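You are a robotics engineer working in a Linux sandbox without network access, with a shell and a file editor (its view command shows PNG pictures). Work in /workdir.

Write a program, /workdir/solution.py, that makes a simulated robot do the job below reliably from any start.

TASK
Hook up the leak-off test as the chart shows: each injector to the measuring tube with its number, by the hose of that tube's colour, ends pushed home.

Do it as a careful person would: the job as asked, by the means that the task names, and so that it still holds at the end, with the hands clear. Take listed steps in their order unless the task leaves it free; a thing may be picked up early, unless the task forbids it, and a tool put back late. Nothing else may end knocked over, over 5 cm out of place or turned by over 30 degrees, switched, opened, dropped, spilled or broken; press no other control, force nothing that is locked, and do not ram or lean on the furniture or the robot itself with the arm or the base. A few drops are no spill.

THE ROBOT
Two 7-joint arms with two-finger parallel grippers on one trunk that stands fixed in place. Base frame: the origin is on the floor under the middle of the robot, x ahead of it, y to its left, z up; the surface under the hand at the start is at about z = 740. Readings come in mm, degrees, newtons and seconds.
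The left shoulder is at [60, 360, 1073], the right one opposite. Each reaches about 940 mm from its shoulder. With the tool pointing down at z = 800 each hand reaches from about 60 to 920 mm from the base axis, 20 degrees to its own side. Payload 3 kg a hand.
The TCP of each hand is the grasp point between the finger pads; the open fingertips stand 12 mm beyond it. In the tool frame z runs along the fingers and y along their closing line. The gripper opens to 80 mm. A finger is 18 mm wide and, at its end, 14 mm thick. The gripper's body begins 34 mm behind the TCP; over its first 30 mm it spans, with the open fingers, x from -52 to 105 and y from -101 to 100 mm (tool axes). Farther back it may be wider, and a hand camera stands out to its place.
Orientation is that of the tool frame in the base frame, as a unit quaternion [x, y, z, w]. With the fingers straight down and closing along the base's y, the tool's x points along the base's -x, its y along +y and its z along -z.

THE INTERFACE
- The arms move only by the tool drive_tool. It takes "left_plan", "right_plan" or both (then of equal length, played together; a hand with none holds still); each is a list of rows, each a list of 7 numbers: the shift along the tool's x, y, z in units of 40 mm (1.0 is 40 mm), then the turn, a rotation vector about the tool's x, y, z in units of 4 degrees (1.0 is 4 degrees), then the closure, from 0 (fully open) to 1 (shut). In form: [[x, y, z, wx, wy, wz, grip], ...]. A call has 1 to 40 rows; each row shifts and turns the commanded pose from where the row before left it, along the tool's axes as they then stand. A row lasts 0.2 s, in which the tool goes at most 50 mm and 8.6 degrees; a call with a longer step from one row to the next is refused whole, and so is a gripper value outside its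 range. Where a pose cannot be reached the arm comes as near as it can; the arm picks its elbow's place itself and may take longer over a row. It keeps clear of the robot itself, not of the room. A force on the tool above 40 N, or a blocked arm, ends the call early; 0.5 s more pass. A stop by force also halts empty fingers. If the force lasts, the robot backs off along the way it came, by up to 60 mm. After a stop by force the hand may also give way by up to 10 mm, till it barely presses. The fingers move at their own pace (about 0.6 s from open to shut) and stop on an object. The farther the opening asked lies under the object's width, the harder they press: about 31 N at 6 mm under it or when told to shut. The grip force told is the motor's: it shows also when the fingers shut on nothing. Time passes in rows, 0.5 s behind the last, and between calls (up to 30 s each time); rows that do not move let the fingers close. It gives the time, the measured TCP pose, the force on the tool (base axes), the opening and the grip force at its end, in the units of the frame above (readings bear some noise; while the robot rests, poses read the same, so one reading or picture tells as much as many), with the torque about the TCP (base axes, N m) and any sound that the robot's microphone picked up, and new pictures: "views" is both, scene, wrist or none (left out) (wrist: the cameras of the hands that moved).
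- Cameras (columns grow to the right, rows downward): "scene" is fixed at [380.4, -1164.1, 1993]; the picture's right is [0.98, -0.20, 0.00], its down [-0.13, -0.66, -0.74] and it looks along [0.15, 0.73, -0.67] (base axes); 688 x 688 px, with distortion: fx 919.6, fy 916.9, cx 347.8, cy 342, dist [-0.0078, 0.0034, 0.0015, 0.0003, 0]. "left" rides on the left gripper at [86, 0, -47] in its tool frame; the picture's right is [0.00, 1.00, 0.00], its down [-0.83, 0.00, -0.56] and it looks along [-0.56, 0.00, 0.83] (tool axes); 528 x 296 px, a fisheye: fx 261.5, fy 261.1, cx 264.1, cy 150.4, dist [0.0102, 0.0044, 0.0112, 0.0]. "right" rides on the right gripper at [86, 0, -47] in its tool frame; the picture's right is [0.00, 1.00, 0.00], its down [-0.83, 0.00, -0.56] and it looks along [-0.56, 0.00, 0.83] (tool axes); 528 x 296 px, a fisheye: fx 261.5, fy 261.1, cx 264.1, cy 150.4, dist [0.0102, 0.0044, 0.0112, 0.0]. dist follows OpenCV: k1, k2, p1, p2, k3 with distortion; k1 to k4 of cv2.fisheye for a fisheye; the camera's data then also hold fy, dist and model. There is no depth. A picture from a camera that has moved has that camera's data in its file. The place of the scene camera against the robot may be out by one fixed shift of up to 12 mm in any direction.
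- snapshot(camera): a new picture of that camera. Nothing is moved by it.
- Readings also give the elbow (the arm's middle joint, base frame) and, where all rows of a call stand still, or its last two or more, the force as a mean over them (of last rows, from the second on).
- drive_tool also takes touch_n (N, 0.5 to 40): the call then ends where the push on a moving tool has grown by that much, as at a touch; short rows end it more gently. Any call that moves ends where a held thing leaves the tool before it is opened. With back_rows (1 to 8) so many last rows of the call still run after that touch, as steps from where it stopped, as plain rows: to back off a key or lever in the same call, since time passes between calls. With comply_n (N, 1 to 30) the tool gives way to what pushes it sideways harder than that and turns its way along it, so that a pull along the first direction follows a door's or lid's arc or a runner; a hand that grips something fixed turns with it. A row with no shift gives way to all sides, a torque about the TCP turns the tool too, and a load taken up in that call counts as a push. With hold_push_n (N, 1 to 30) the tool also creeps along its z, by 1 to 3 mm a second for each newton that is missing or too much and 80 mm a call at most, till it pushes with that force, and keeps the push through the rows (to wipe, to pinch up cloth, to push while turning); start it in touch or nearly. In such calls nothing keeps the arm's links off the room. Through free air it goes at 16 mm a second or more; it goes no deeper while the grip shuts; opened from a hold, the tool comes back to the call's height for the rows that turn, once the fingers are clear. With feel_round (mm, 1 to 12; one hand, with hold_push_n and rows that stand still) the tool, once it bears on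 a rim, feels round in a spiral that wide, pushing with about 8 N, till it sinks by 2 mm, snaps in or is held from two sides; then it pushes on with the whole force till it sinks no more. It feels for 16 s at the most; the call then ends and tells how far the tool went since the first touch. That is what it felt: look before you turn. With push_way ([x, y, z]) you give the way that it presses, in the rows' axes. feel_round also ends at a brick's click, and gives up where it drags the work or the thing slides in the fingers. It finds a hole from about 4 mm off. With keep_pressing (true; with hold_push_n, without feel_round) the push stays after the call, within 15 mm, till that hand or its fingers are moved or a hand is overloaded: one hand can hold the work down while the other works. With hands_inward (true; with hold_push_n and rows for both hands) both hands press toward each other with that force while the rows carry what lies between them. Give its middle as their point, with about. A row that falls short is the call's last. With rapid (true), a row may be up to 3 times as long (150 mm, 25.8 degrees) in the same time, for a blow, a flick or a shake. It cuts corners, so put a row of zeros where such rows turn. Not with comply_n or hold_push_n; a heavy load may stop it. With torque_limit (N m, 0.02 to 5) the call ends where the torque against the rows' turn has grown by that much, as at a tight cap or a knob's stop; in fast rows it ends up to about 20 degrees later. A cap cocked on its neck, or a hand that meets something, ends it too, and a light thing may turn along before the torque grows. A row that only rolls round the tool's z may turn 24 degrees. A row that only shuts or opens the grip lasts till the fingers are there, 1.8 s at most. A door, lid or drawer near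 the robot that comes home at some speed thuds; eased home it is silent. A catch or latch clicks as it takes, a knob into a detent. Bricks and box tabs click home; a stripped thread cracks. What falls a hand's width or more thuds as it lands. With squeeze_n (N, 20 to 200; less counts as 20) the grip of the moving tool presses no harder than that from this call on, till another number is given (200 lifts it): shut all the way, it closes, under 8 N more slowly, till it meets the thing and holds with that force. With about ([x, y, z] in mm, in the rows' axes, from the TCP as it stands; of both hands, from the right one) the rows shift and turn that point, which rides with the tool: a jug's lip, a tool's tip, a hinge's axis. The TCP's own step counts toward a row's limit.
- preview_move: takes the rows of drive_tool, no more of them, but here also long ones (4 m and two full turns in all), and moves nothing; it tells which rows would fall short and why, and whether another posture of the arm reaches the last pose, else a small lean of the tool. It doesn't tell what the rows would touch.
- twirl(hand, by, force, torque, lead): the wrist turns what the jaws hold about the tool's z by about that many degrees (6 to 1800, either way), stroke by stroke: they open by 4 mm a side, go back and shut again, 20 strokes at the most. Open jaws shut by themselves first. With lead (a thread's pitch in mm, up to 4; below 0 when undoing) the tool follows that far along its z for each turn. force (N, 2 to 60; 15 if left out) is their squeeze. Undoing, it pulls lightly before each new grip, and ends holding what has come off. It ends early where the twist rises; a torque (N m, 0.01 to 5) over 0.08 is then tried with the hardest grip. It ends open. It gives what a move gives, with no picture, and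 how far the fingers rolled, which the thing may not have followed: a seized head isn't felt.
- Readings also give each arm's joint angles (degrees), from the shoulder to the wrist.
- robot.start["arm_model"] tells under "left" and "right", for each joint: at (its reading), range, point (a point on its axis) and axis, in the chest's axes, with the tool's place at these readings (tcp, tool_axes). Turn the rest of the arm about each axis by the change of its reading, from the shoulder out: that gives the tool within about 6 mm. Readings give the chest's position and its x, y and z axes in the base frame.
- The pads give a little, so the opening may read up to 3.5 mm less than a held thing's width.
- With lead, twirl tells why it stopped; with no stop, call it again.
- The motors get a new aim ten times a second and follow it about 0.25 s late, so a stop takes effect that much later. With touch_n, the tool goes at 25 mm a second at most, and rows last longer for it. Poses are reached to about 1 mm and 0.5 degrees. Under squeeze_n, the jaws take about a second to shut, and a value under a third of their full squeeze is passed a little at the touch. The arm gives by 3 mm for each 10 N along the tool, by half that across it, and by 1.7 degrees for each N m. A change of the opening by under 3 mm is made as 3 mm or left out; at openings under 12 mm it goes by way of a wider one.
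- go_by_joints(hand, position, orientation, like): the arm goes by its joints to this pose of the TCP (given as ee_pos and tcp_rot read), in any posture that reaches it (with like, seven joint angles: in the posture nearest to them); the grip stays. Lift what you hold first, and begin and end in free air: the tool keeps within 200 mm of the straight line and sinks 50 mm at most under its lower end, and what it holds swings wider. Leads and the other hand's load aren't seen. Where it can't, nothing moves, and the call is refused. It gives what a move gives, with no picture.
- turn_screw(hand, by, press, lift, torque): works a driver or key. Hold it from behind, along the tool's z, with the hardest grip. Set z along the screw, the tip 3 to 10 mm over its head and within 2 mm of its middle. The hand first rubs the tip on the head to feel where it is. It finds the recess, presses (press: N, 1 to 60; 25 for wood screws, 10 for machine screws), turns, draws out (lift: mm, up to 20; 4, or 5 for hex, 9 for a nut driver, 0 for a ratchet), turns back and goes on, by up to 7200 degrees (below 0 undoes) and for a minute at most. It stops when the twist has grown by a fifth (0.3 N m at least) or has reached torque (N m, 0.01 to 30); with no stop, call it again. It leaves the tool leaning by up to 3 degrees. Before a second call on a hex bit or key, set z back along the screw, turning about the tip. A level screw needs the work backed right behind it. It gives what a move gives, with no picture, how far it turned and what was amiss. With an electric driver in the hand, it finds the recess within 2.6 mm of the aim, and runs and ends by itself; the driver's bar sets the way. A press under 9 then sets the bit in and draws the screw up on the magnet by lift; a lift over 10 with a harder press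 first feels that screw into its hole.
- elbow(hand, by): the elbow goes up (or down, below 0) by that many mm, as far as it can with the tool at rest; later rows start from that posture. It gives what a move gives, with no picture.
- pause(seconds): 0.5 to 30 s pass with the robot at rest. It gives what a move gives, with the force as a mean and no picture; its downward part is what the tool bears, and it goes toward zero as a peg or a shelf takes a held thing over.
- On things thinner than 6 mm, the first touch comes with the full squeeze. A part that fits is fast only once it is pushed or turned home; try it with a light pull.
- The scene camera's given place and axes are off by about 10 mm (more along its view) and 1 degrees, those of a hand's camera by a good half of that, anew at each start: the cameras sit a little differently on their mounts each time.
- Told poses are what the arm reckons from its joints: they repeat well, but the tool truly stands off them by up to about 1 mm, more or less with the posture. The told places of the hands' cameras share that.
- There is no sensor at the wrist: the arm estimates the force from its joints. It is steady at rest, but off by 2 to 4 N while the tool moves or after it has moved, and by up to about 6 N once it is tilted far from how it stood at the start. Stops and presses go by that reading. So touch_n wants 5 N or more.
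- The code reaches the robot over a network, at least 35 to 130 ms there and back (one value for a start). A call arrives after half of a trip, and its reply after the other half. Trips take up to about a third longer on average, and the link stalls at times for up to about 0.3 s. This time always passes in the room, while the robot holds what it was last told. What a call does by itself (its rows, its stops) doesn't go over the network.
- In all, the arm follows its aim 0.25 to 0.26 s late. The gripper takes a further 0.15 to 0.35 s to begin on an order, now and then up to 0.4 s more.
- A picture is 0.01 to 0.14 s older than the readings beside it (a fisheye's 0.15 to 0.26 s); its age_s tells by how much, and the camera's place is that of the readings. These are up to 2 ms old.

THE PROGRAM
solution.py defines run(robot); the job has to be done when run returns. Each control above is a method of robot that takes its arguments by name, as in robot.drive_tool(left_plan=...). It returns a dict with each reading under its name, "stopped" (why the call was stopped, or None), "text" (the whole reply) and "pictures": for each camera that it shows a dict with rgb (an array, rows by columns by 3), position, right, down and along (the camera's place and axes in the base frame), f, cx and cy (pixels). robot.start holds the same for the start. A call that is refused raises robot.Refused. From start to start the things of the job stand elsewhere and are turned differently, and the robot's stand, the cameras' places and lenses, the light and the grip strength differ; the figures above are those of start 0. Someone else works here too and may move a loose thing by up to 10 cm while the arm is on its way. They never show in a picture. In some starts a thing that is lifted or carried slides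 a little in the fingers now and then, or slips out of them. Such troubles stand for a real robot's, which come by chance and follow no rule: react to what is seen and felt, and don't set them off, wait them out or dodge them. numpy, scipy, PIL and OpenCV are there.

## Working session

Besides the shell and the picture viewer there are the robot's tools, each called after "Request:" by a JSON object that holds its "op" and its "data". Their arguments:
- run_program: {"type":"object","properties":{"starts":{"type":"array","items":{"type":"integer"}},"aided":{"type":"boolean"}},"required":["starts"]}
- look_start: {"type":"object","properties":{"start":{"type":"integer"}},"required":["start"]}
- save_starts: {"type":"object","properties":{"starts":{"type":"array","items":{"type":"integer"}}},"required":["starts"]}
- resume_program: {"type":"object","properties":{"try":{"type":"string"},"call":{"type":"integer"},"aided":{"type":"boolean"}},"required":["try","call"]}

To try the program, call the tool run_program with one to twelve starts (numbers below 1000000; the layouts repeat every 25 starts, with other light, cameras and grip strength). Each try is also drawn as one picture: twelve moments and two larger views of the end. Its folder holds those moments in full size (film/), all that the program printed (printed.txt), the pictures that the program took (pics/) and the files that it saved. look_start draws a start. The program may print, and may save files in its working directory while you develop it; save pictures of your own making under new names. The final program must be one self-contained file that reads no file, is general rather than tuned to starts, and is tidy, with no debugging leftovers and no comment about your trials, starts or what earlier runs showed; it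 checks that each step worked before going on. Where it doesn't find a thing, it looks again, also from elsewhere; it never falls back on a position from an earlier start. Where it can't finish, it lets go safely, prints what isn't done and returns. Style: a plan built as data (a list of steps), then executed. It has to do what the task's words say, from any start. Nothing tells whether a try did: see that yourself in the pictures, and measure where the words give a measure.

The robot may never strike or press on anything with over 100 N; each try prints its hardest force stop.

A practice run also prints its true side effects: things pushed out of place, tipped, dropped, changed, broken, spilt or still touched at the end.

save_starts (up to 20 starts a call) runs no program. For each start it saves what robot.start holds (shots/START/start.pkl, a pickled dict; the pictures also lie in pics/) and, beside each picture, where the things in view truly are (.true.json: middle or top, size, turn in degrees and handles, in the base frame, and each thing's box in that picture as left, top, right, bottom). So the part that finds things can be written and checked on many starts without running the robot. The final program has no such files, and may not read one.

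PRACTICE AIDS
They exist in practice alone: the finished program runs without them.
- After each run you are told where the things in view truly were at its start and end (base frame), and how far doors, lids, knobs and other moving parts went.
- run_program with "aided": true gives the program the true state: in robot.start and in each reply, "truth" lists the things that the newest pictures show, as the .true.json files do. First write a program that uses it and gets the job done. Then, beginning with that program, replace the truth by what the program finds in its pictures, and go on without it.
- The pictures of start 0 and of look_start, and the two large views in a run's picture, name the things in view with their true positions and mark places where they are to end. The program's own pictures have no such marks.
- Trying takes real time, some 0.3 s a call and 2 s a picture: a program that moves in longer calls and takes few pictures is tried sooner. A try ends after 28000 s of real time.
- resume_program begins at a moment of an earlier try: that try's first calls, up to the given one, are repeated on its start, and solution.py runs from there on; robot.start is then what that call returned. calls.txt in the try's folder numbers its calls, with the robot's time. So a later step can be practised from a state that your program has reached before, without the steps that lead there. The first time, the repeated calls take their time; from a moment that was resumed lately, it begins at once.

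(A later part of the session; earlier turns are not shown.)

Request:
{"op": "run_program", "data": {"starts": [112,114,115,117,118,119,120,123,124,126]}}

```text
start 112: the program ran to its end; ended at 727 s after 493 calls; force stops 0; side effects: none; picture: runs/028_start112/film.png
truly, at the start (base frame, mm): red hose middle [577.0, -210.0, 743.0]; red hose end middle [500.0, -80.0, 747.0], turned 41.0 degrees; red hose end middle [547.0, -62.0, 747.0], turned -167.0 degrees; blue hose middle [593.0, 379.0, 743.0]; blue hose end middle [571.0, 230.0, 747.0], turned 151.0 degrees; blue hose end middle [622.0, 231.0, 747.0], turned 114.0 degrees; yellow hose middle [574.0, 217.0, 744.0]; yellow hose end middle [533.0, 72.0, 747.0], turned -12.0 degrees; yellow hose end middle [577.0, 67.0, 747.0], turned -1.0 degrees; green hose middle [700.0, -279.0, 745.0]; green hose end middle [657.0, -156.0, 747.0], turned 35.0 degrees; green hose end middle [700.0, -127.0, 747.0], turned -153.0 degrees
truly, at the end (base frame, mm): red hose middle [689.0, -4.0, 821.0]; red hose end middle [730.0, -67.0, 874.0], turned -92.0 degrees; red hose end middle [750.0, 47.0, 878.0], turned -144.0 degrees; blue hose middle [687.0, 6.0, 826.0]; blue hose end middle [750.0, 112.0, 879.0], turned 22.0 degrees; blue hose end middle [730.0, -109.0, 874.0], turned 89.0 degrees; yellow hose middle [691.0, 18.0, 845.0]; yellow hose end middle [750.0, 177.0, 879.0], turned 12.0 degrees; yellow hose end middle [730.0, -151.0, 875.0], turned 89.0 degrees; green hose middle [705.0, 25.0, 874.0]; green hose end middle [750.0, 242.0, 878.0], turned -137.0 degrees; green hose end middle [729.0, -192.0, 875.0], turned -92.0 degrees

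start 114: the program ran to its end; ended at 764 s after 532 calls; force stops 0; side effects: none; picture: runs/028_start114/film.png
truly, at the start (base frame, mm): red hose middle [517.0, -152.0, 743.0]; red hose end middle [509.0, -1.0, 747.0], turned 14.0 degrees; red hose end middle [559.0, -7.0, 747.0], turned 165.0 degrees; blue hose middle [629.0, 355.0, 743.0]; blue hose end middle [592.0, 209.0, 747.0], turned 14.0 degrees; blue hose end middle [641.0, 204.0, 747.0], turned 118.0 degrees; yellow hose middle [557.0, 269.0, 743.0]; yellow hose end middle [562.0, 146.0, 747.0], turned 102.0 degrees; yellow hose end middle [608.0, 126.0, 747.0], turned 149.0 degrees; green hose middle [631.0, -106.0, 743.0]; green hose end middle [613.0, 44.0, 747.0], turned 168.0 degrees; green hose end middle [663.0, 42.0, 747.0], turned 6.0 degrees
truly, at the end (base frame, mm): red hose middle [693.0, 105.0, 823.0]; red hose end middle [750.0, 147.0, 878.0], turned 35.0 degrees; red hose end middle [730.0, 33.0, 874.0], turned 88.0 degrees; blue hose middle [689.0, 118.0, 832.0]; blue hose end middle [730.0, -9.0, 876.0], turned -91.0 degrees; blue hose end middle [750.0, 212.0, 879.0], turned -173.0 degrees; yellow hose middle [732.0, 121.0, 938.0]; yellow hose end middle [750.0, 277.0, 878.0], turned 105.0 degrees; yellow hose end middle [730.0, -51.0, 875.0], turned -86.0 degrees; green hose middle [710.0, 121.0, 907.0]; green hose end middle [750.0, 342.0, 879.0], turned -145.0 degrees; green hose end middle [730.0, -92.0, 875.0], turned -92.0 degrees
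Setback: the dangling yellow end points the wrong way
Setback: the dangling yellow end points the wrong way

start 115: the program ran to its end; ended at 778 s after 543 calls; force stops 0; side effects: none; picture: runs/028_start115/film.png
truly, at the start (base frame, mm): red hose middle [465.0, -131.0, 740.0]; red hose end middle [495.0, 17.0, 747.0], turned -22.0 degrees; red hose end middle [541.0, -2.0, 747.0], turned -22.0 degrees; blue hose middle [647.0, 285.0, 743.0]; blue hose end middle [629.0, 135.0, 747.0], turned 7.0 degrees; blue hose end middle [678.0, 137.0, 747.0], turned 130.0 degrees; yellow hose middle [590.0, 170.0, 743.0]; yellow hose end middle [614.0, 54.0, 747.0], turned 74.0 degrees; yellow hose end middle [660.0, 36.0, 747.0], turned 154.0 degrees; green hose middle [568.0, -221.0, 743.0]; green hose end middle [575.0, -70.0, 747.0], turned 158.0 degrees; green hose end middle [624.0, -81.0, 747.0], turned -4.0 degrees
truly, at the end (base frame, mm): red hose middle [682.0, 0.0, 821.0]; red hose end middle [750.0, 47.0, 878.0], turned 34.0 degrees; red hose end middle [730.0, -67.0, 874.0], turned 86.0 degrees; blue hose middle [666.0, 19.0, 832.0]; blue hose end middle [750.0, 112.0, 878.0], turned -152.0 degrees; blue hose end middle [730.0, -109.0, 874.0], turned -90.0 degrees; yellow hose middle [764.0, 22.0, 911.0]; yellow hose end middle [751.0, 177.0, 879.0], turned 97.0 degrees; yellow hose end middle [729.0, -151.0, 875.0], turned -95.0 degrees; green hose middle [698.0, 30.0, 885.0]; green hose end middle [750.0, 243.0, 878.0], turned 35.0 degrees; green hose end middle [730.0, -192.0, 875.0], turned 88.0 degrees
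Setback: the dangling yellow end points the wrong way
Setback: the dangling yellow end points the wrong way

start 117: the program ran to its end; ended at 764 s after 544 calls; force stops 0; side effects: none; picture: runs/028_start117/film.png
truly, at the start (base frame, mm): red hose middle [482.0, -202.0, 743.0]; red hose end middle [511.0, -54.0, 747.0], turned -19.0 degrees; red hose end middle [558.0, -71.0, 747.0], turned -19.0 degrees; blue hose middle [549.0, 293.0, 744.0]; blue hose end middle [541.0, 132.0, 747.0], turned -157.0 degrees; blue hose end middle [638.0, 170.0, 747.0], turned 114.0 degrees; yellow hose middle [565.0, 172.0, 743.0]; yellow hose end middle [633.0, 37.0, 747.0], turned -158.0 degrees; yellow hose end middle [674.0, 65.0, 747.0], turned -156.0 degrees; green hose middle [706.0, -281.0, 743.0]; green hose end middle [646.0, -148.0, 747.0], turned -161.0 degrees; green hose end middle [691.0, -127.0, 747.0], turned 31.0 degrees
truly, at the end (base frame, mm): red hose middle [691.0, 8.0, 823.0]; red hose end middle [750.0, 48.0, 878.0], turned 35.0 degrees; red hose end middle [731.0, -67.0, 875.0], turned 89.0 degrees; blue hose middle [679.0, 19.0, 831.0]; blue hose end middle [750.0, 112.0, 878.0], turned -74.0 degrees; blue hose end middle [730.0, -109.0, 875.0], turned 89.0 degrees; yellow hose middle [685.0, 24.0, 848.0]; yellow hose end middle [730.0, -151.0, 875.0], turned -91.0 degrees; yellow hose end middle [750.0, 177.0, 879.0], turned -178.0 degrees; green hose middle [697.0, 29.0, 889.0]; green hose end middle [729.0, -192.0, 875.0], turned 88.0 degrees; green hose end middle [750.0, 243.0, 879.0], turned -146.0 degrees
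Setback: the dangling blue end was missed
Setback: the dangling green end was missed

start 118: the program ran to its end; ended at 731 s after 514 calls; force stops 0; side effects: none; picture: runs/028_start118/film.png
truly, at the start (base frame, mm): red hose middle [519.0, -157.0, 743.0]; red hose end middle [503.0, -7.0, 747.0], turned 17.0 degrees; red hose end middle [553.0, -10.0, 747.0], turned 168.0 degrees; blue hose middle [643.0, 211.0, 743.0]; blue hose end middle [625.0, 61.0, 747.0], turned 170.0 degrees; blue hose end middle [675.0, 64.0, 747.0], turned 101.0 degrees; yellow hose middle [536.0, 258.0, 743.0]; yellow hose end middle [517.0, 108.0, 747.0], turned 143.0 degrees; yellow hose end middle [567.0, 110.0, 747.0], turned 176.0 degrees; green hose middle [615.0, -219.0, 743.0]; green hose end middle [645.0, -71.0, 747.0], turned 149.0 degrees; green hose end middle [691.0, -89.0, 747.0], turned -13.0 degrees
truly, at the end (base frame, mm): red hose middle [687.0, 3.0, 823.0]; red hose end middle [750.0, 47.0, 879.0], turned 35.0 degrees; red hose end middle [730.0, -67.0, 874.0], turned 88.0 degrees; blue hose middle [674.0, 13.0, 828.0]; blue hose end middle [750.0, 112.0, 878.0], turned -150.0 degrees; blue hose end middle [731.0, -109.0, 875.0], turned -90.0 degrees; yellow hose middle [685.0, 22.0, 848.0]; yellow hose end middle [730.0, -151.0, 876.0], turned -90.0 degrees; yellow hose end middle [750.0, 177.0, 878.0], turned -175.0 degrees; green hose middle [698.0, 30.0, 888.0]; green hose end middle [750.0, 242.0, 879.0], turned 35.0 degrees; green hose end middle [729.0, -192.0, 875.0], turned -93.0 degrees
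Setback: the dangling green end was missed

start 119: the program ran to its end; ended at 717 s after 502 calls; force stops 0; side effects: none; picture: runs/028_start119/film.png
truly, at the start (base frame, mm): red hose middle [491.0, -80.0, 723.0]; red hose end middle [533.0, 63.0, 747.0], turned -31.0 degrees; red hose end middle [577.0, 35.0, 747.0], turned -32.0 degrees; blue hose middle [713.0, 350.0, 743.0]; blue hose end middle [669.0, 216.0, 747.0], turned 139.0 degrees; blue hose end middle [714.0, 195.0, 747.0], turned 131.0 degrees; yellow hose middle [608.0, 257.0, 743.0]; yellow hose end middle [600.0, 106.0, 747.0], turned 147.0 degrees; yellow hose end middle [649.0, 112.0, 747.0], turned -180.0 degrees; green hose middle [640.0, -132.0, 743.0]; green hose end middle [685.0, 12.0, 747.0], turned 143.0 degrees; green hose end middle [729.0, -10.0, 747.0], turned -18.0 degrees
truly, at the end (base frame, mm): red hose middle [739.0, 106.0, 823.0]; red hose end middle [801.0, 147.0, 879.0], turned 19.0 degrees; red hose end middle [780.0, 33.0, 875.0], turned 89.0 degrees; blue hose middle [721.0, 124.0, 831.0]; blue hose end middle [800.0, 212.0, 878.0], turned -141.0 degrees; blue hose end middle [780.0, -9.0, 875.0], turned -90.0 degrees; yellow hose middle [732.0, 119.0, 849.0]; yellow hose end middle [800.0, 277.0, 880.0], turned 8.0 degrees; yellow hose end middle [780.0, -51.0, 875.0], turned 89.0 degrees; green hose middle [750.0, 129.0, 890.0]; green hose end middle [800.0, 342.0, 878.0], turned 35.0 degrees; green hose end middle [780.0, -92.0, 874.0], turned 86.0 degrees

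start 120: the program ran to its end; ended at 713 s after 495 calls; force stops 0; side effects: none; picture: runs/028_start120/film.png
truly, at the start (base frame, mm): red hose middle [567.0, -121.0, 743.0]; red hose end middle [555.0, 20.0, 747.0], turned 52.0 degrees; red hose end middle [604.0, 29.0, 747.0], turned 158.0 degrees; blue hose middle [604.0, 365.0, 743.0]; blue hose end middle [616.0, 215.0, 747.0], turned -178.0 degrees; blue hose end middle [665.0, 227.0, 747.0], turned 111.0 degrees; yellow hose middle [523.0, 327.0, 743.0]; yellow hose end middle [515.0, 176.0, 747.0], turned 147.0 degrees; yellow hose end middle [565.0, 181.0, 747.0], turned -180.0 degrees; green hose middle [683.0, -164.0, 743.0]; green hose end middle [619.0, -42.0, 747.0], turned -150.0 degrees; green hose end middle [658.0, -11.0, 747.0], turned 44.0 degrees
truly, at the end (base frame, mm): red hose middle [688.0, 6.0, 821.0]; red hose end middle [750.0, 48.0, 879.0], turned 35.0 degrees; red hose end middle [729.0, -67.0, 875.0], turned 87.0 degrees; blue hose middle [686.0, 9.0, 827.0]; blue hose end middle [750.0, 112.0, 880.0], turned 21.0 degrees; blue hose end middle [730.0, -109.0, 875.0], turned 90.0 degrees; yellow hose middle [690.0, 13.0, 846.0]; yellow hose end middle [750.0, 177.0, 878.0], turned 31.0 degrees; yellow hose end middle [730.0, -151.0, 875.0], turned 89.0 degrees; green hose middle [719.0, 25.0, 911.0]; green hose end middle [730.0, -193.0, 875.0], turned 89.0 degrees; green hose end middle [749.0, 243.0, 879.0], turned 35.0 degrees

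start 123: the program ran to its end; ended at 741 s after 520 calls; force stops 0; side effects: none; picture: runs/028_start123/film.png
truly, at the start (base frame, mm): red hose middle [587.0, -177.0, 743.0]; red hose end middle [605.0, -27.0, 747.0], turned 4.0 degrees; red hose end middle [653.0, -41.0, 747.0], turned 156.0 degrees; blue hose middle [577.0, 213.0, 743.0]; blue hose end middle [602.0, 61.0, 747.0], turned -162.0 degrees; blue hose end middle [646.0, 85.0, 747.0], turned -174.0 degrees; yellow hose middle [494.0, 308.0, 743.0]; yellow hose end middle [489.0, 157.0, 747.0], turned 148.0 degrees; yellow hose end middle [539.0, 164.0, 747.0], turned -178.0 degrees; green hose middle [452.0, -119.0, 736.0]; green hose end middle [505.0, 22.0, 747.0], turned -33.0 degrees; green hose end middle [547.0, -4.0, 747.0], turned -32.0 degrees
truly, at the end (base frame, mm): red hose middle [687.0, -53.0, 821.0]; red hose end middle [750.0, -3.0, 878.0], turned 34.0 degrees; red hose end middle [731.0, -117.0, 875.0], turned 89.0 degrees; blue hose middle [687.0, -27.0, 833.0]; blue hose end middle [730.0, -159.0, 875.0], turned -90.0 degrees; blue hose end middle [750.0, 62.0, 878.0], turned -176.0 degrees; yellow hose middle [673.0, -25.0, 849.0]; yellow hose end middle [730.0, -201.0, 875.0], turned -91.0 degrees; yellow hose end middle [750.0, 127.0, 879.0], turned 94.0 degrees; green hose middle [707.0, -21.0, 878.0]; green hose end middle [750.0, 193.0, 878.0], turned 34.0 degrees; green hose end middle [730.0, -242.0, 874.0], turned 86.0 degrees
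Setback: the dangling yellow end was missed

start 124: the program ran to its end; ended at 701 s after 480 calls; force stops 0; side effects: none; picture: runs/028_start124/film.png
truly, at the start (base frame, mm): red hose middle [603.0, -151.0, 744.0]; red hose end middle [557.0, 2.0, 747.0], turned 11.0 degrees; red hose end middle [609.0, -11.0, 747.0], turned 16.0 degrees; blue hose middle [696.0, 368.0, 743.0]; blue hose end middle [602.0, 252.0, 747.0], turned 123.0 degrees; blue hose end middle [644.0, 227.0, 747.0], turned 147.0 degrees; yellow hose middle [561.0, 265.0, 743.0]; yellow hose end middle [504.0, 129.0, 747.0], turned 92.0 degrees; yellow hose end middle [551.0, 111.0, 747.0], turned 155.0 degrees; green hose middle [674.0, -235.0, 743.0]; green hose end middle [593.0, -107.0, 747.0], turned -171.0 degrees; green hose end middle [639.0, -88.0, 747.0], turned 33.0 degrees
truly, at the end (base frame, mm): red hose middle [686.0, -7.0, 823.0]; red hose end middle [730.0, -67.0, 875.0], turned -91.0 degrees; red hose end middle [750.0, 47.0, 880.0], turned -146.0 degrees; blue hose middle [684.0, 8.0, 829.0]; blue hose end middle [750.0, 112.0, 880.0], turned 20.0 degrees; blue hose end middle [731.0, -109.0, 875.0], turned 89.0 degrees; yellow hose middle [686.0, 15.0, 844.0]; yellow hose end middle [750.0, 177.0, 879.0], turned 3.0 degrees; yellow hose end middle [730.0, -151.0, 875.0], turned 89.0 degrees; green hose middle [709.0, 22.0, 906.0]; green hose end middle [750.0, 242.0, 879.0], turned -145.0 degrees; green hose end middle [729.0, -192.0, 875.0], turned -92.0 degrees

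start 126: the program ran to its end; ended at 709 s after 500 calls; force stops 0; side effects: none; picture: runs/028_start126/film.png
truly, at the start (base frame, mm): red hose middle [624.0, -216.0, 743.0]; red hose end middle [538.0, -92.0, 747.0], turned 51.0 degrees; red hose end middle [583.0, -70.0, 747.0], turned -165.0 degrees; blue hose middle [643.0, 143.0, 743.0]; blue hose end middle [624.0, -3.0, 747.0], turned 163.0 degrees; blue hose end middle [674.0, -8.0, 747.0], turned 146.0 degrees; yellow hose middle [467.0, 119.0, 741.0]; yellow hose end middle [525.0, -21.0, 747.0], turned -148.0 degrees; yellow hose end middle [567.0, 6.0, 747.0], turned -148.0 degrees; green hose middle [704.0, -281.0, 749.0]; green hose end middle [636.0, -153.0, 747.0], turned -156.0 degrees; green hose end middle [680.0, -130.0, 747.0], turned 50.0 degrees
truly, at the end (base frame, mm): red hose middle [683.0, -107.0, 822.0]; red hose end middle [730.0, -167.0, 874.0], turned -92.0 degrees; red hose end middle [750.0, -53.0, 880.0], turned -145.0 degrees; blue hose middle [671.0, -81.0, 832.0]; blue hose end middle [750.0, 13.0, 879.0], turned -147.0 degrees; blue hose end middle [731.0, -209.0, 875.0], turned -90.0 degrees; yellow hose middle [682.0, -78.0, 847.0]; yellow hose end middle [729.0, -251.0, 876.0], turned -91.0 degrees; yellow hose end middle [750.0, 77.0, 880.0], turned -180.0 degrees; green hose middle [704.0, -81.0, 916.0]; green hose end middle [731.0, -293.0, 875.0], turned 89.0 degrees; green hose end middle [751.0, 142.0, 879.0], turned 20.0 degrees
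```

View /workdir/runs/028_start114/film.png

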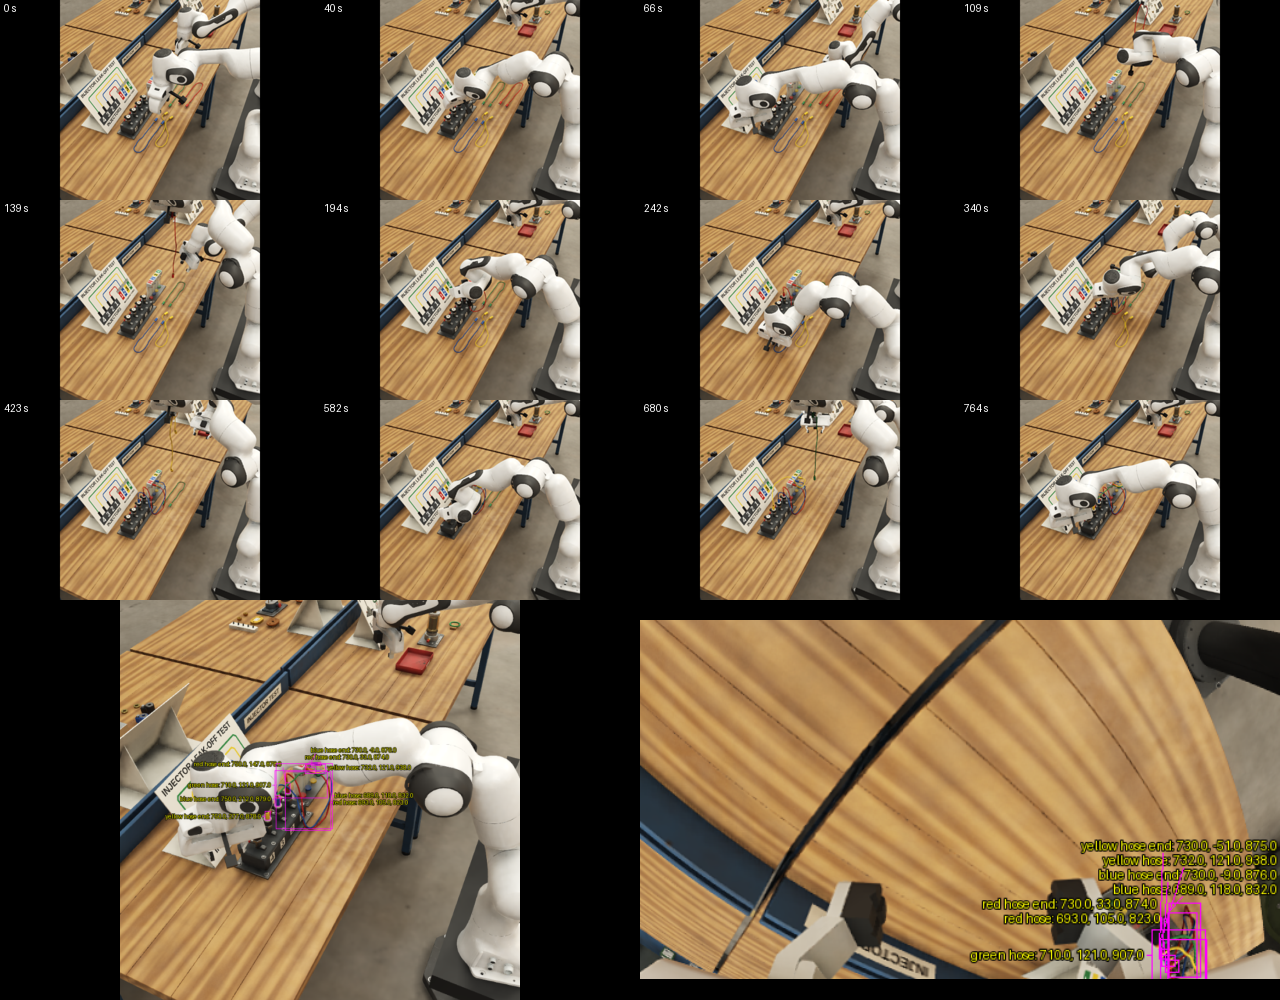

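```bash
cd /workdir && cp -r src src_028 && for d in runs/028_*; do echo "== $d"; cat $d/printed.txt; done; ls runs/028_start114 runs/028_start114/film; tail -5 runs/028_start114/calls.txt
```

```text
== runs/028_start112
== runs/028_start114
Setback: the dangling yellow end points the wrong way
Setback: the dangling yellow end points the wrong way
== runs/028_start115
Setback: the dangling yellow end points the wrong way
Setback: the dangling yellow end points the wrong way
== runs/028_start117
Setback: the dangling blue end was missed
Setback: the dangling green end was missed
== runs/028_start118
Setback: the dangling green end was missed
== runs/028_start119
== runs/028_start120
== runs/028_start123
Setback: the dangling yellow end was missed
== runs/028_start124
== runs/028_start126
runs/028_start114:
calls.txt
film
film.png
pics
printed.txt
solution.py

runs/028_start114/film:
00_0s.png
01_40s.png
02_66s.png
03_109s.png
04_139s.png
05_194s.png
06_242s.png
07_340s.png
08_423s.png
09_582s.png
10_680s.png
11_764s.png
528 755.6 s snapshot
529 756.8 s drive_tool
530 759.4 s drive_tool
531 760.5 s drive_tool
532 763.9 s drive_tool
```

```bash
cd /workdir && ls runs/028_start114/pics | tail -6 && python3 - <<'P'
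import glob,cv2,numpy as np
rows=[]
for d in sorted(glob.glob('runs/028_*')):
    ims=[]
    for h in ('left','right'):
        f=sorted(glob.glob(f'{d}/pics/*_{h}.png'))[-1]
        im=cv2.imread(f); cv2.putText(im,d[-3:]+' '+f.split('/')[-1],(4,16),0,0.5,(255,255,255),2); ims.append(im)
    rows.append(np.hstack(ims))
cv2.imwrite('/tmp/end_a.png',np.vstack(rows[:5])); cv2.imwrite('/tmp/end_b.png',np.vstack(rows[5:]))
P
```

```text
560_left.json
560_left.png
578_left.json
578_left.png
579_right.json
579_right.png
```

View /tmp/end_a.png

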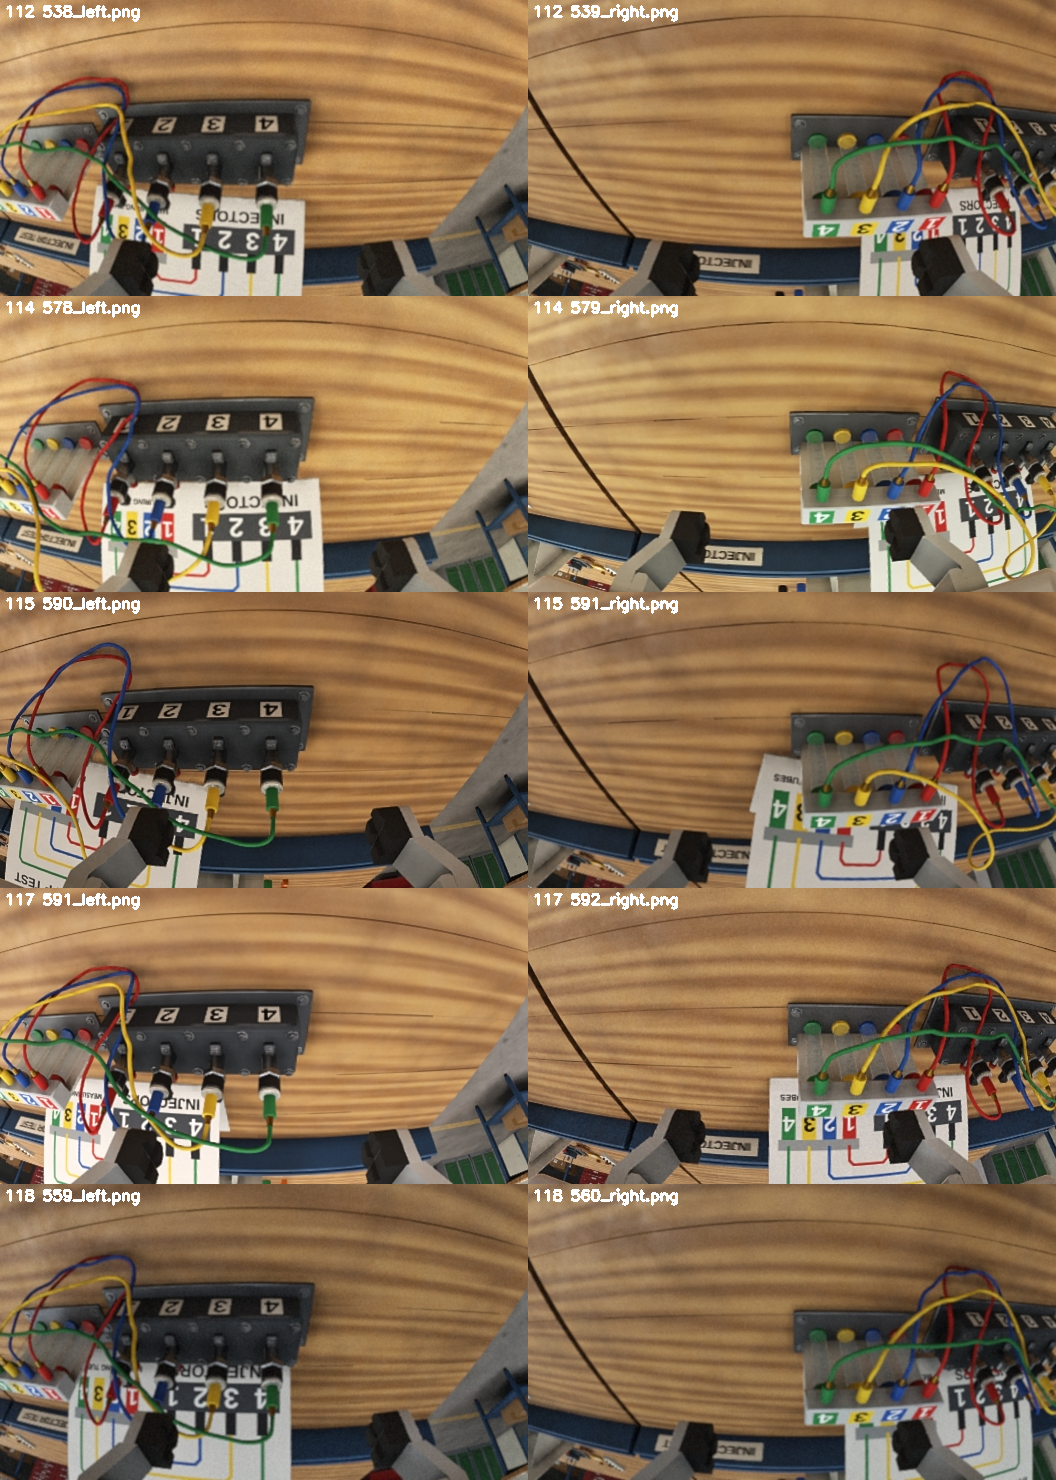

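View /tmp/end_b.png

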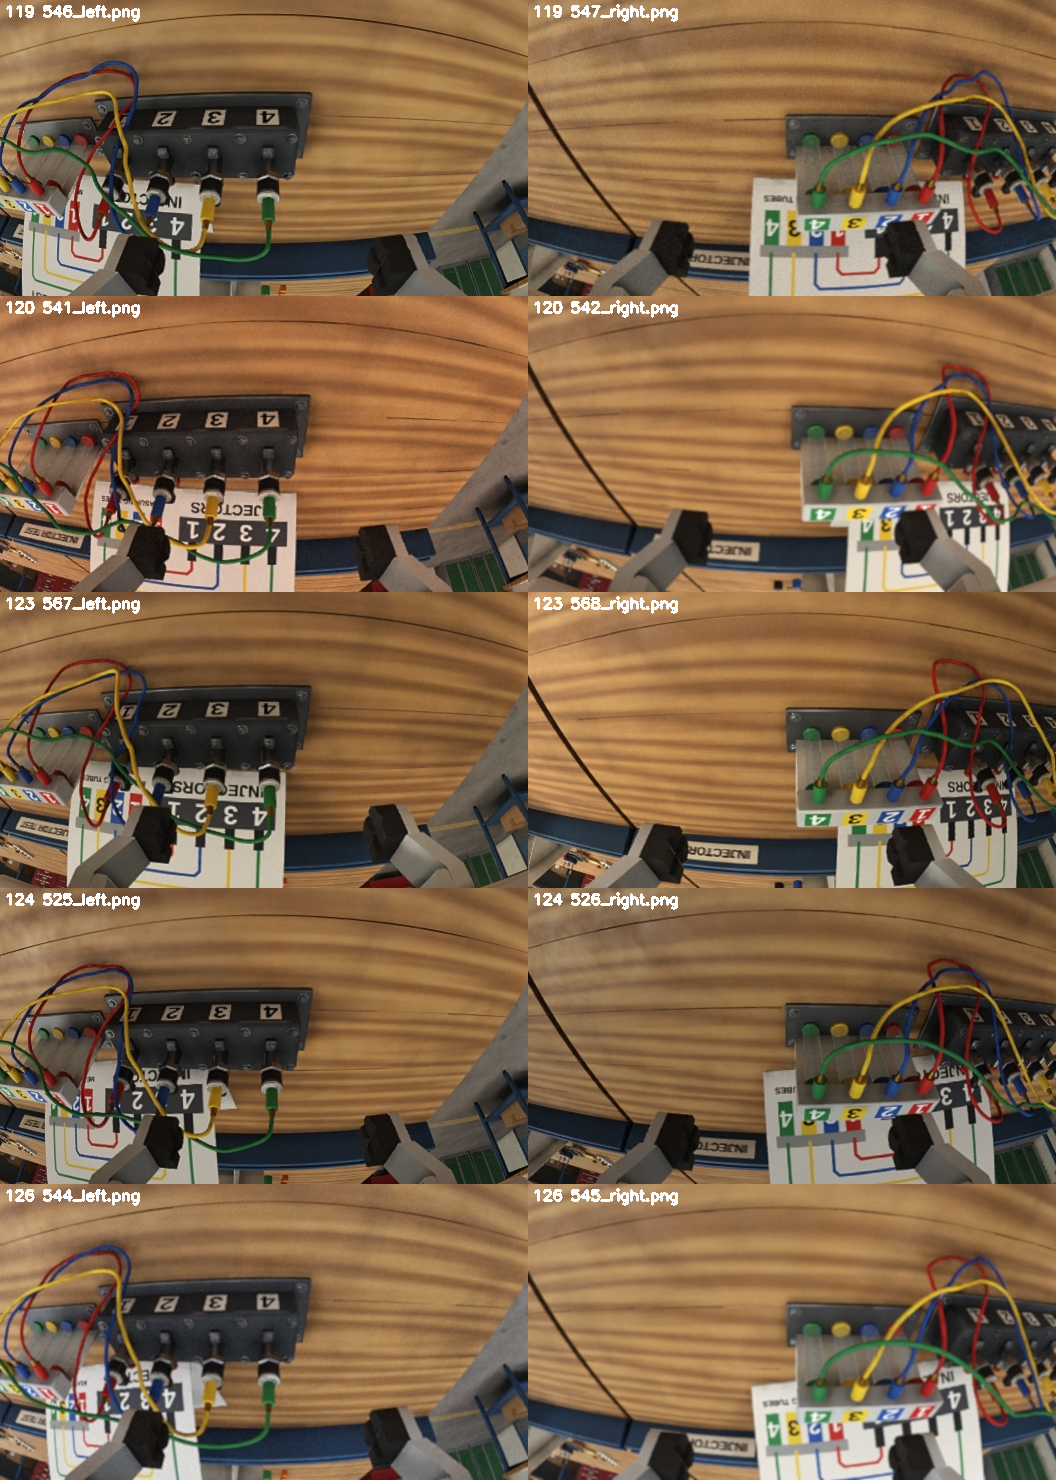

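Request:
{"op": "run_program", "data": {"starts": [200,202,203,204,205,206,207,208]}}

```text
start 200: the program ran to its end; ended at 778 s after 521 calls; force stops 0; side effects: none; picture: runs/029_start200/film.png
truly, at the start (base frame, mm): red hose middle [492.0, -168.0, 743.0]; red hose end middle [493.0, -17.0, 747.0], turned 10.0 degrees; red hose end middle [543.0, -26.0, 747.0], turned 162.0 degrees; blue hose middle [663.0, 346.0, 743.0]; blue hose end middle [614.0, 203.0, 747.0], turned 8.0 degrees; blue hose end middle [663.0, 195.0, 747.0], turned 107.0 degrees; yellow hose middle [600.0, 170.0, 743.0]; yellow hose end middle [594.0, 43.0, 747.0], turned 18.0 degrees; yellow hose end middle [639.0, 22.0, 747.0], turned 151.0 degrees; green hose middle [692.0, -234.0, 743.0]; green hose end middle [637.0, -97.0, 747.0], turned -167.0 degrees; green hose end middle [684.0, -81.0, 747.0], turned 24.0 degrees
truly, at the end (base frame, mm): red hose middle [694.0, 6.0, 822.0]; red hose end middle [750.0, 47.0, 878.0], turned 35.0 degrees; red hose end middle [730.0, -67.0, 874.0], turned 87.0 degrees; blue hose middle [691.0, 14.0, 828.0]; blue hose end middle [750.0, 112.0, 878.0], turned 17.0 degrees; blue hose end middle [731.0, -109.0, 875.0], turned 89.0 degrees; yellow hose middle [675.0, 35.0, 853.0]; yellow hose end middle [750.0, 177.0, 878.0], turned -72.0 degrees; yellow hose end middle [730.0, -151.0, 875.0], turned -96.0 degrees; green hose middle [712.0, 20.0, 903.0]; green hose end middle [751.0, 242.0, 879.0], turned -146.0 degrees; green hose end middle [731.0, -193.0, 875.0], turned -91.0 degrees
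Setback: the dangling yellow end points the wrong way

start 202: the program ran to its end; ended at 720 s after 477 calls; force stops 0; side effects: none; picture: runs/029_start202/film.png
truly, at the start (base frame, mm): red hose middle [592.0, -174.0, 743.0]; red hose end middle [497.0, -57.0, 747.0], turned 55.0 degrees; red hose end middle [540.0, -32.0, 747.0], turned -162.0 degrees; blue hose middle [633.0, 342.0, 743.0]; blue hose end middle [619.0, 192.0, 747.0], turned 169.0 degrees; blue hose end middle [669.0, 196.0, 747.0], turned 110.0 degrees; yellow hose middle [545.0, 243.0, 743.0]; yellow hose end middle [484.0, 104.0, 747.0], turned 134.0 degrees; yellow hose end middle [533.0, 92.0, 747.0], turned 160.0 degrees; green hose middle [668.0, -104.0, 743.0]; green hose end middle [620.0, 37.0, 747.0], turned -176.0 degrees; green hose end middle [669.0, 47.0, 747.0], turned 18.0 degrees
truly, at the end (base frame, mm): red hose middle [682.0, -7.0, 821.0]; red hose end middle [730.0, -67.0, 874.0], turned -91.0 degrees; red hose end middle [750.0, 47.0, 879.0], turned -146.0 degrees; blue hose middle [683.0, 13.0, 831.0]; blue hose end middle [750.0, 112.0, 878.0], turned 20.0 degrees; blue hose end middle [730.0, -109.0, 876.0], turned 90.0 degrees; yellow hose middle [691.0, 18.0, 847.0]; yellow hose end middle [750.0, 177.0, 880.0], turned 14.0 degrees; yellow hose end middle [730.0, -151.0, 875.0], turned 90.0 degrees; green hose middle [718.0, 24.0, 899.0]; green hose end middle [729.0, -193.0, 875.0], turned 89.0 degrees; green hose end middle [750.0, 242.0, 879.0], turned 36.0 degrees

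start 203: the program ran to its end; ended at 2702 s after 1763 calls; force stops 7, the hardest at 71 N; side effects: none; picture: runs/029_start203/film.png
truly, at the start (base frame, mm): red hose middle [550.0, -240.0, 743.0]; red hose end middle [561.0, -89.0, 747.0], turned 6.0 degrees; red hose end middle [610.0, -101.0, 747.0], turned 158.0 degrees; blue hose middle [713.0, 69.0, 743.0]; blue hose end middle [681.0, -70.0, 747.0], turned 148.0 degrees; blue hose end middle [729.0, -86.0, 747.0], turned 142.0 degrees; yellow hose middle [502.0, 200.0, 733.0]; yellow hose end middle [554.0, 58.0, 747.0], turned -146.0 degrees; yellow hose end middle [597.0, 85.0, 747.0], turned -148.0 degrees; green hose middle [656.0, -329.0, 743.0]; green hose end middle [678.0, -180.0, 747.0], turned 152.0 degrees; green hose end middle [725.0, -195.0, 747.0], turned -10.0 degrees
truly, at the end (base frame, mm): red hose middle [662.0, -64.0, 769.0]; red hose end middle [635.0, 111.0, 748.0], turned 84.0 degrees; red hose end middle [780.0, -167.0, 874.0], turned 88.0 degrees; blue hose middle [713.0, 68.0, 743.0]; blue hose end middle [681.0, -71.0, 747.0], turned 147.0 degrees; blue hose end middle [730.0, -86.0, 747.0], turned 152.0 degrees; yellow hose middle [737.0, -110.0, 833.0]; yellow hose end middle [780.0, -251.0, 875.0], turned -91.0 degrees; yellow hose end middle [800.0, 12.0, 879.0], turned -176.0 degrees; green hose middle [743.0, -103.0, 863.0]; green hose end middle [800.0, 78.0, 879.0], turned 35.0 degrees; green hose end middle [780.0, -293.0, 875.0], turned 89.0 degrees
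Setback: the end did not snap into injector 1
Setback: the end did not snap into injector 1
Setback: the end did not snap into tube 1
Setback: the end did not snap into injector 1
Setback: the end did not snap into injector 1
Setback: the end did not snap into injector 1
Setback: the end did not snap into injector 1
Setback: the end did not snap into injector 1
Setback: the end did not snap into injector 1
Setback: the end did not snap into injector 1
Setback: the end did not snap into injector 1
Setback: the end did not snap into injector 1
Setback: the end did not snap into injector 1
Setback: the end did not snap into injector 1
Setback: the grip missed the blue hose
Setback: the move was stopped: stopped in row 4 (left hand): the force on the tool passed its limit at 71 N (the readings are from after the stop); the commanded pose is now the measured one
Setback: the move was stopped: stopped in row 5 (left hand): the force on the tool passed its limit at 40 N (the readings are from after the stop); the commanded pose is now the measured one
Setback: the grip missed the blue hose
Setback: the move was stopped: stopped in row 5 (left hand): the force on the tool passed its limit at 42 N (the readings are from after the stop); the commanded pose is now the measured one
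Setback: the move was stopped: stopped in row 5 (left hand): the force on the tool passed its limit at 71 N (the readings are from after the stop); the commanded pose is now the measured one
Setback: the move was stopped: stopped in row 3 (left hand): the force on the tool passed its limit at 40 N (the readings are from after the stop); the commanded pose is now the measured one
Setback: the grip missed the blue hose
Setback: the move was stopped: stopped in row 5 (left hand): the force on the tool passed its limit at 62 N (the readings are from after the stop); the commanded pose is now the measured one
Setback: the grip missed the blue hose
Setback: the move was stopped: stopped in row 4 (left hand): the force on the tool passed its limit at 59 N (the readings are from after the stop); the commanded pose is now the measured one
Setback: the blue hose cannot be gripped where it was seen
Setback: the blue hose cannot be gripped where it was seen
Setback: the blue hose cannot be gripped where it was seen
Not done: blue hose to tube 2
Not done: red hose to injector 1
Not done: blue hose to injector 2

start 204: the program ran to its end; ended at 701 s after 484 calls; force stops 0; side effects: none; picture: runs/029_start204/film.png
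truly, at the start (base frame, mm): red hose middle [579.0, -143.0, 744.0]; red hose end middle [491.0, -20.0, 747.0], turned -156.0 degrees; red hose end middle [536.0, 0.0, 747.0], turned -154.0 degrees; blue hose middle [587.0, 204.0, 743.0]; blue hose end middle [606.0, 50.0, 747.0], turned -161.0 degrees; blue hose end middle [647.0, 78.0, 747.0], turned -163.0 degrees; yellow hose middle [510.0, 332.0, 743.0]; yellow hose end middle [507.0, 181.0, 747.0], turned 149.0 degrees; yellow hose end middle [556.0, 188.0, 747.0], turned -178.0 degrees; green hose middle [596.0, -199.0, 746.0]; green hose end middle [626.0, -52.0, 748.0], turned -82.0 degrees; green hose end middle [672.0, -68.0, 747.0], turned -111.0 degrees; hose chart middle [934.0, -68.0, 873.0], turned -96.0 degrees
truly, at the end (base frame, mm): red hose middle [683.0, -6.0, 822.0]; red hose end middle [730.0, -67.0, 875.0], turned -90.0 degrees; red hose end middle [750.0, 47.0, 879.0], turned -155.0 degrees; blue hose middle [685.0, 4.0, 829.0]; blue hose end middle [750.0, 112.0, 879.0], turned 63.0 degrees; blue hose end middle [731.0, -109.0, 875.0], turned 89.0 degrees; yellow hose middle [690.0, 23.0, 846.0]; yellow hose end middle [730.0, -151.0, 875.0], turned -90.0 degrees; yellow hose end middle [750.0, 177.0, 879.0], turned -178.0 degrees; green hose middle [704.0, 29.0, 882.0]; green hose end middle [750.0, 242.0, 878.0], turned 35.0 degrees; green hose end middle [730.0, -193.0, 876.0], turned 90.0 degrees

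start 205: the program ran to its end; ended at 774 s after 542 calls; force stops 0; side effects: none; picture: runs/029_start205/film.png
truly, at the start (base frame, mm): red hose middle [626.0, -123.0, 743.0]; red hose end middle [646.0, 23.0, 747.0], turned 18.0 degrees; red hose end middle [695.0, 14.0, 747.0], turned 163.0 degrees; blue hose middle [747.0, 346.0, 743.0]; blue hose end middle [690.0, 219.0, 747.0], turned 119.0 degrees; blue hose end middle [716.0, 192.0, 747.0], turned 167.0 degrees; yellow hose middle [657.0, 243.0, 743.0]; yellow hose end middle [582.0, 111.0, 747.0], turned 9.0 degrees; yellow hose end middle [632.0, 95.0, 747.0], turned 158.0 degrees; green hose middle [750.0, -256.0, 743.0]; green hose end middle [672.0, -127.0, 747.0], turned -169.0 degrees; green hose end middle [718.0, -108.0, 747.0], turned 23.0 degrees
truly, at the end (base frame, mm): red hose middle [813.0, -6.0, 857.0]; red hose end middle [800.0, 47.0, 879.0], turned -146.0 degrees; red hose end middle [779.0, -67.0, 874.0], turned -91.0 degrees; blue hose middle [754.0, 14.0, 830.0]; blue hose end middle [801.0, 112.0, 879.0], turned 18.0 degrees; blue hose end middle [780.0, -109.0, 875.0], turned 90.0 degrees; yellow hose middle [752.0, 10.0, 838.0]; yellow hose end middle [801.0, 177.0, 879.0], turned 28.0 degrees; yellow hose end middle [780.0, -151.0, 875.0], turned 89.0 degrees; green hose middle [755.0, 26.0, 889.0]; green hose end middle [780.0, -192.0, 875.0], turned -91.0 degrees; green hose end middle [800.0, 243.0, 880.0], turned -145.0 degrees
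Setback: the end did not snap into tube 4

start 206: the program ran to its end; ended at 727 s after 478 calls; force stops 0; side effects: none; picture: runs/029_start206/film.png
truly, at the start (base frame, mm): red hose middle [658.0, -336.0, 744.0]; red hose end middle [557.0, -220.0, 747.0], turned 38.0 degrees; red hose end middle [619.0, -189.0, 747.0], turned -34.0 degrees; blue hose middle [727.0, 256.0, 743.0]; blue hose end middle [661.0, 126.0, 747.0], turned 143.0 degrees; blue hose end middle [706.0, 104.0, 747.0], turned 130.0 degrees; yellow hose middle [488.0, 195.0, 722.0]; yellow hose end middle [533.0, 53.0, 747.0], turned -149.0 degrees; yellow hose end middle [576.0, 81.0, 747.0], turned -147.0 degrees; green hose middle [662.0, -215.0, 743.0]; green hose end middle [660.0, -63.0, 747.0], turned 160.0 degrees; green hose end middle [709.0, -73.0, 747.0], turned 17.0 degrees
truly, at the end (base frame, mm): red hose middle [732.0, -107.0, 823.0]; red hose end middle [780.0, -167.0, 874.0], turned -91.0 degrees; red hose end middle [800.0, -53.0, 878.0], turned -146.0 degrees; blue hose middle [730.0, -89.0, 829.0]; blue hose end middle [800.0, 12.0, 880.0], turned 14.0 degrees; blue hose end middle [780.0, -209.0, 875.0], turned 89.0 degrees; yellow hose middle [737.0, -83.0, 848.0]; yellow hose end middle [780.0, -251.0, 875.0], turned -91.0 degrees; yellow hose end middle [800.0, 77.0, 878.0], turned -156.0 degrees; green hose middle [754.0, -79.0, 904.0]; green hose end middle [800.0, 142.0, 878.0], turned -145.0 degrees; green hose end middle [779.0, -293.0, 875.0], turned -91.0 degrees

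start 207: the program ran to its end; ended at 793 s after 540 calls; force stops 0; side effects: none; picture: runs/029_start207/film.png
truly, at the start (base frame, mm): red hose middle [519.0, -170.0, 743.0]; red hose end middle [510.0, -20.0, 747.0], turned 19.0 degrees; red hose end middle [560.0, -25.0, 747.0], turned 163.0 degrees; blue hose middle [665.0, 323.0, 743.0]; blue hose end middle [613.0, 186.0, 747.0], turned 151.0 degrees; blue hose end middle [661.0, 170.0, 747.0], turned 133.0 degrees; yellow hose middle [545.0, 251.0, 743.0]; yellow hose end middle [526.0, 101.0, 747.0], turned 143.0 degrees; yellow hose end middle [576.0, 103.0, 747.0], turned 176.0 degrees; green hose middle [606.0, -217.0, 743.0]; green hose end middle [627.0, -68.0, 747.0], turned 153.0 degrees; green hose end middle [675.0, -83.0, 747.0], turned -9.0 degrees
truly, at the end (base frame, mm): red hose middle [689.0, -2.0, 822.0]; red hose end middle [750.0, 47.0, 878.0], turned 35.0 degrees; red hose end middle [731.0, -67.0, 875.0], turned 89.0 degrees; blue hose middle [678.0, 19.0, 830.0]; blue hose end middle [750.0, 112.0, 879.0], turned -72.0 degrees; blue hose end middle [730.0, -109.0, 875.0], turned 89.0 degrees; yellow hose middle [686.0, 16.0, 845.0]; yellow hose end middle [750.0, 177.0, 879.0], turned 15.0 degrees; yellow hose end middle [730.0, -151.0, 874.0], turned 89.0 degrees; green hose middle [702.0, 29.0, 882.0]; green hose end middle [751.0, 242.0, 879.0], turned 35.0 degrees; green hose end middle [730.0, -192.0, 875.0], turned 87.0 degrees
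Setback: the dangling blue end was missed

start 208: the program ran to its end; ended at 725 s after 480 calls; force stops 0; side effects: none; picture: runs/029_start208/film.png
truly, at the start (base frame, mm): red hose middle [507.0, -246.0, 743.0]; red hose end middle [511.0, -95.0, 747.0], turned 12.0 degrees; red hose end middle [558.0, -105.0, 747.0], turned 160.0 degrees; blue hose middle [674.0, 319.0, 744.0]; blue hose end middle [629.0, 185.0, 747.0], turned 145.0 degrees; blue hose end middle [674.0, 163.0, 747.0], turned 136.0 degrees; yellow hose middle [597.0, 212.0, 743.0]; yellow hose end middle [509.0, 89.0, 747.0], turned 114.0 degrees; yellow hose end middle [554.0, 67.0, 747.0], turned 148.0 degrees; green hose middle [559.0, -238.0, 745.0]; green hose end middle [646.0, -109.0, 747.0], turned -39.0 degrees; green hose end middle [658.0, -136.0, 747.0], turned -32.0 degrees
truly, at the end (base frame, mm): red hose middle [683.0, -4.0, 823.0]; red hose end middle [730.0, -67.0, 874.0], turned -91.0 degrees; red hose end middle [750.0, 47.0, 878.0], turned -147.0 degrees; blue hose middle [721.0, 17.0, 862.0]; blue hose end middle [750.0, 112.0, 878.0], turned 83.0 degrees; blue hose end middle [731.0, -109.0, 875.0], turned 89.0 degrees; yellow hose middle [689.0, 15.0, 843.0]; yellow hose end middle [750.0, 178.0, 878.0], turned 21.0 degrees; yellow hose end middle [730.0, -151.0, 875.0], turned 89.0 degrees; green hose middle [708.0, 25.0, 880.0]; green hose end middle [731.0, -192.0, 875.0], turned -91.0 degrees; green hose end middle [750.0, 242.0, 880.0], turned -143.0 degrees
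```

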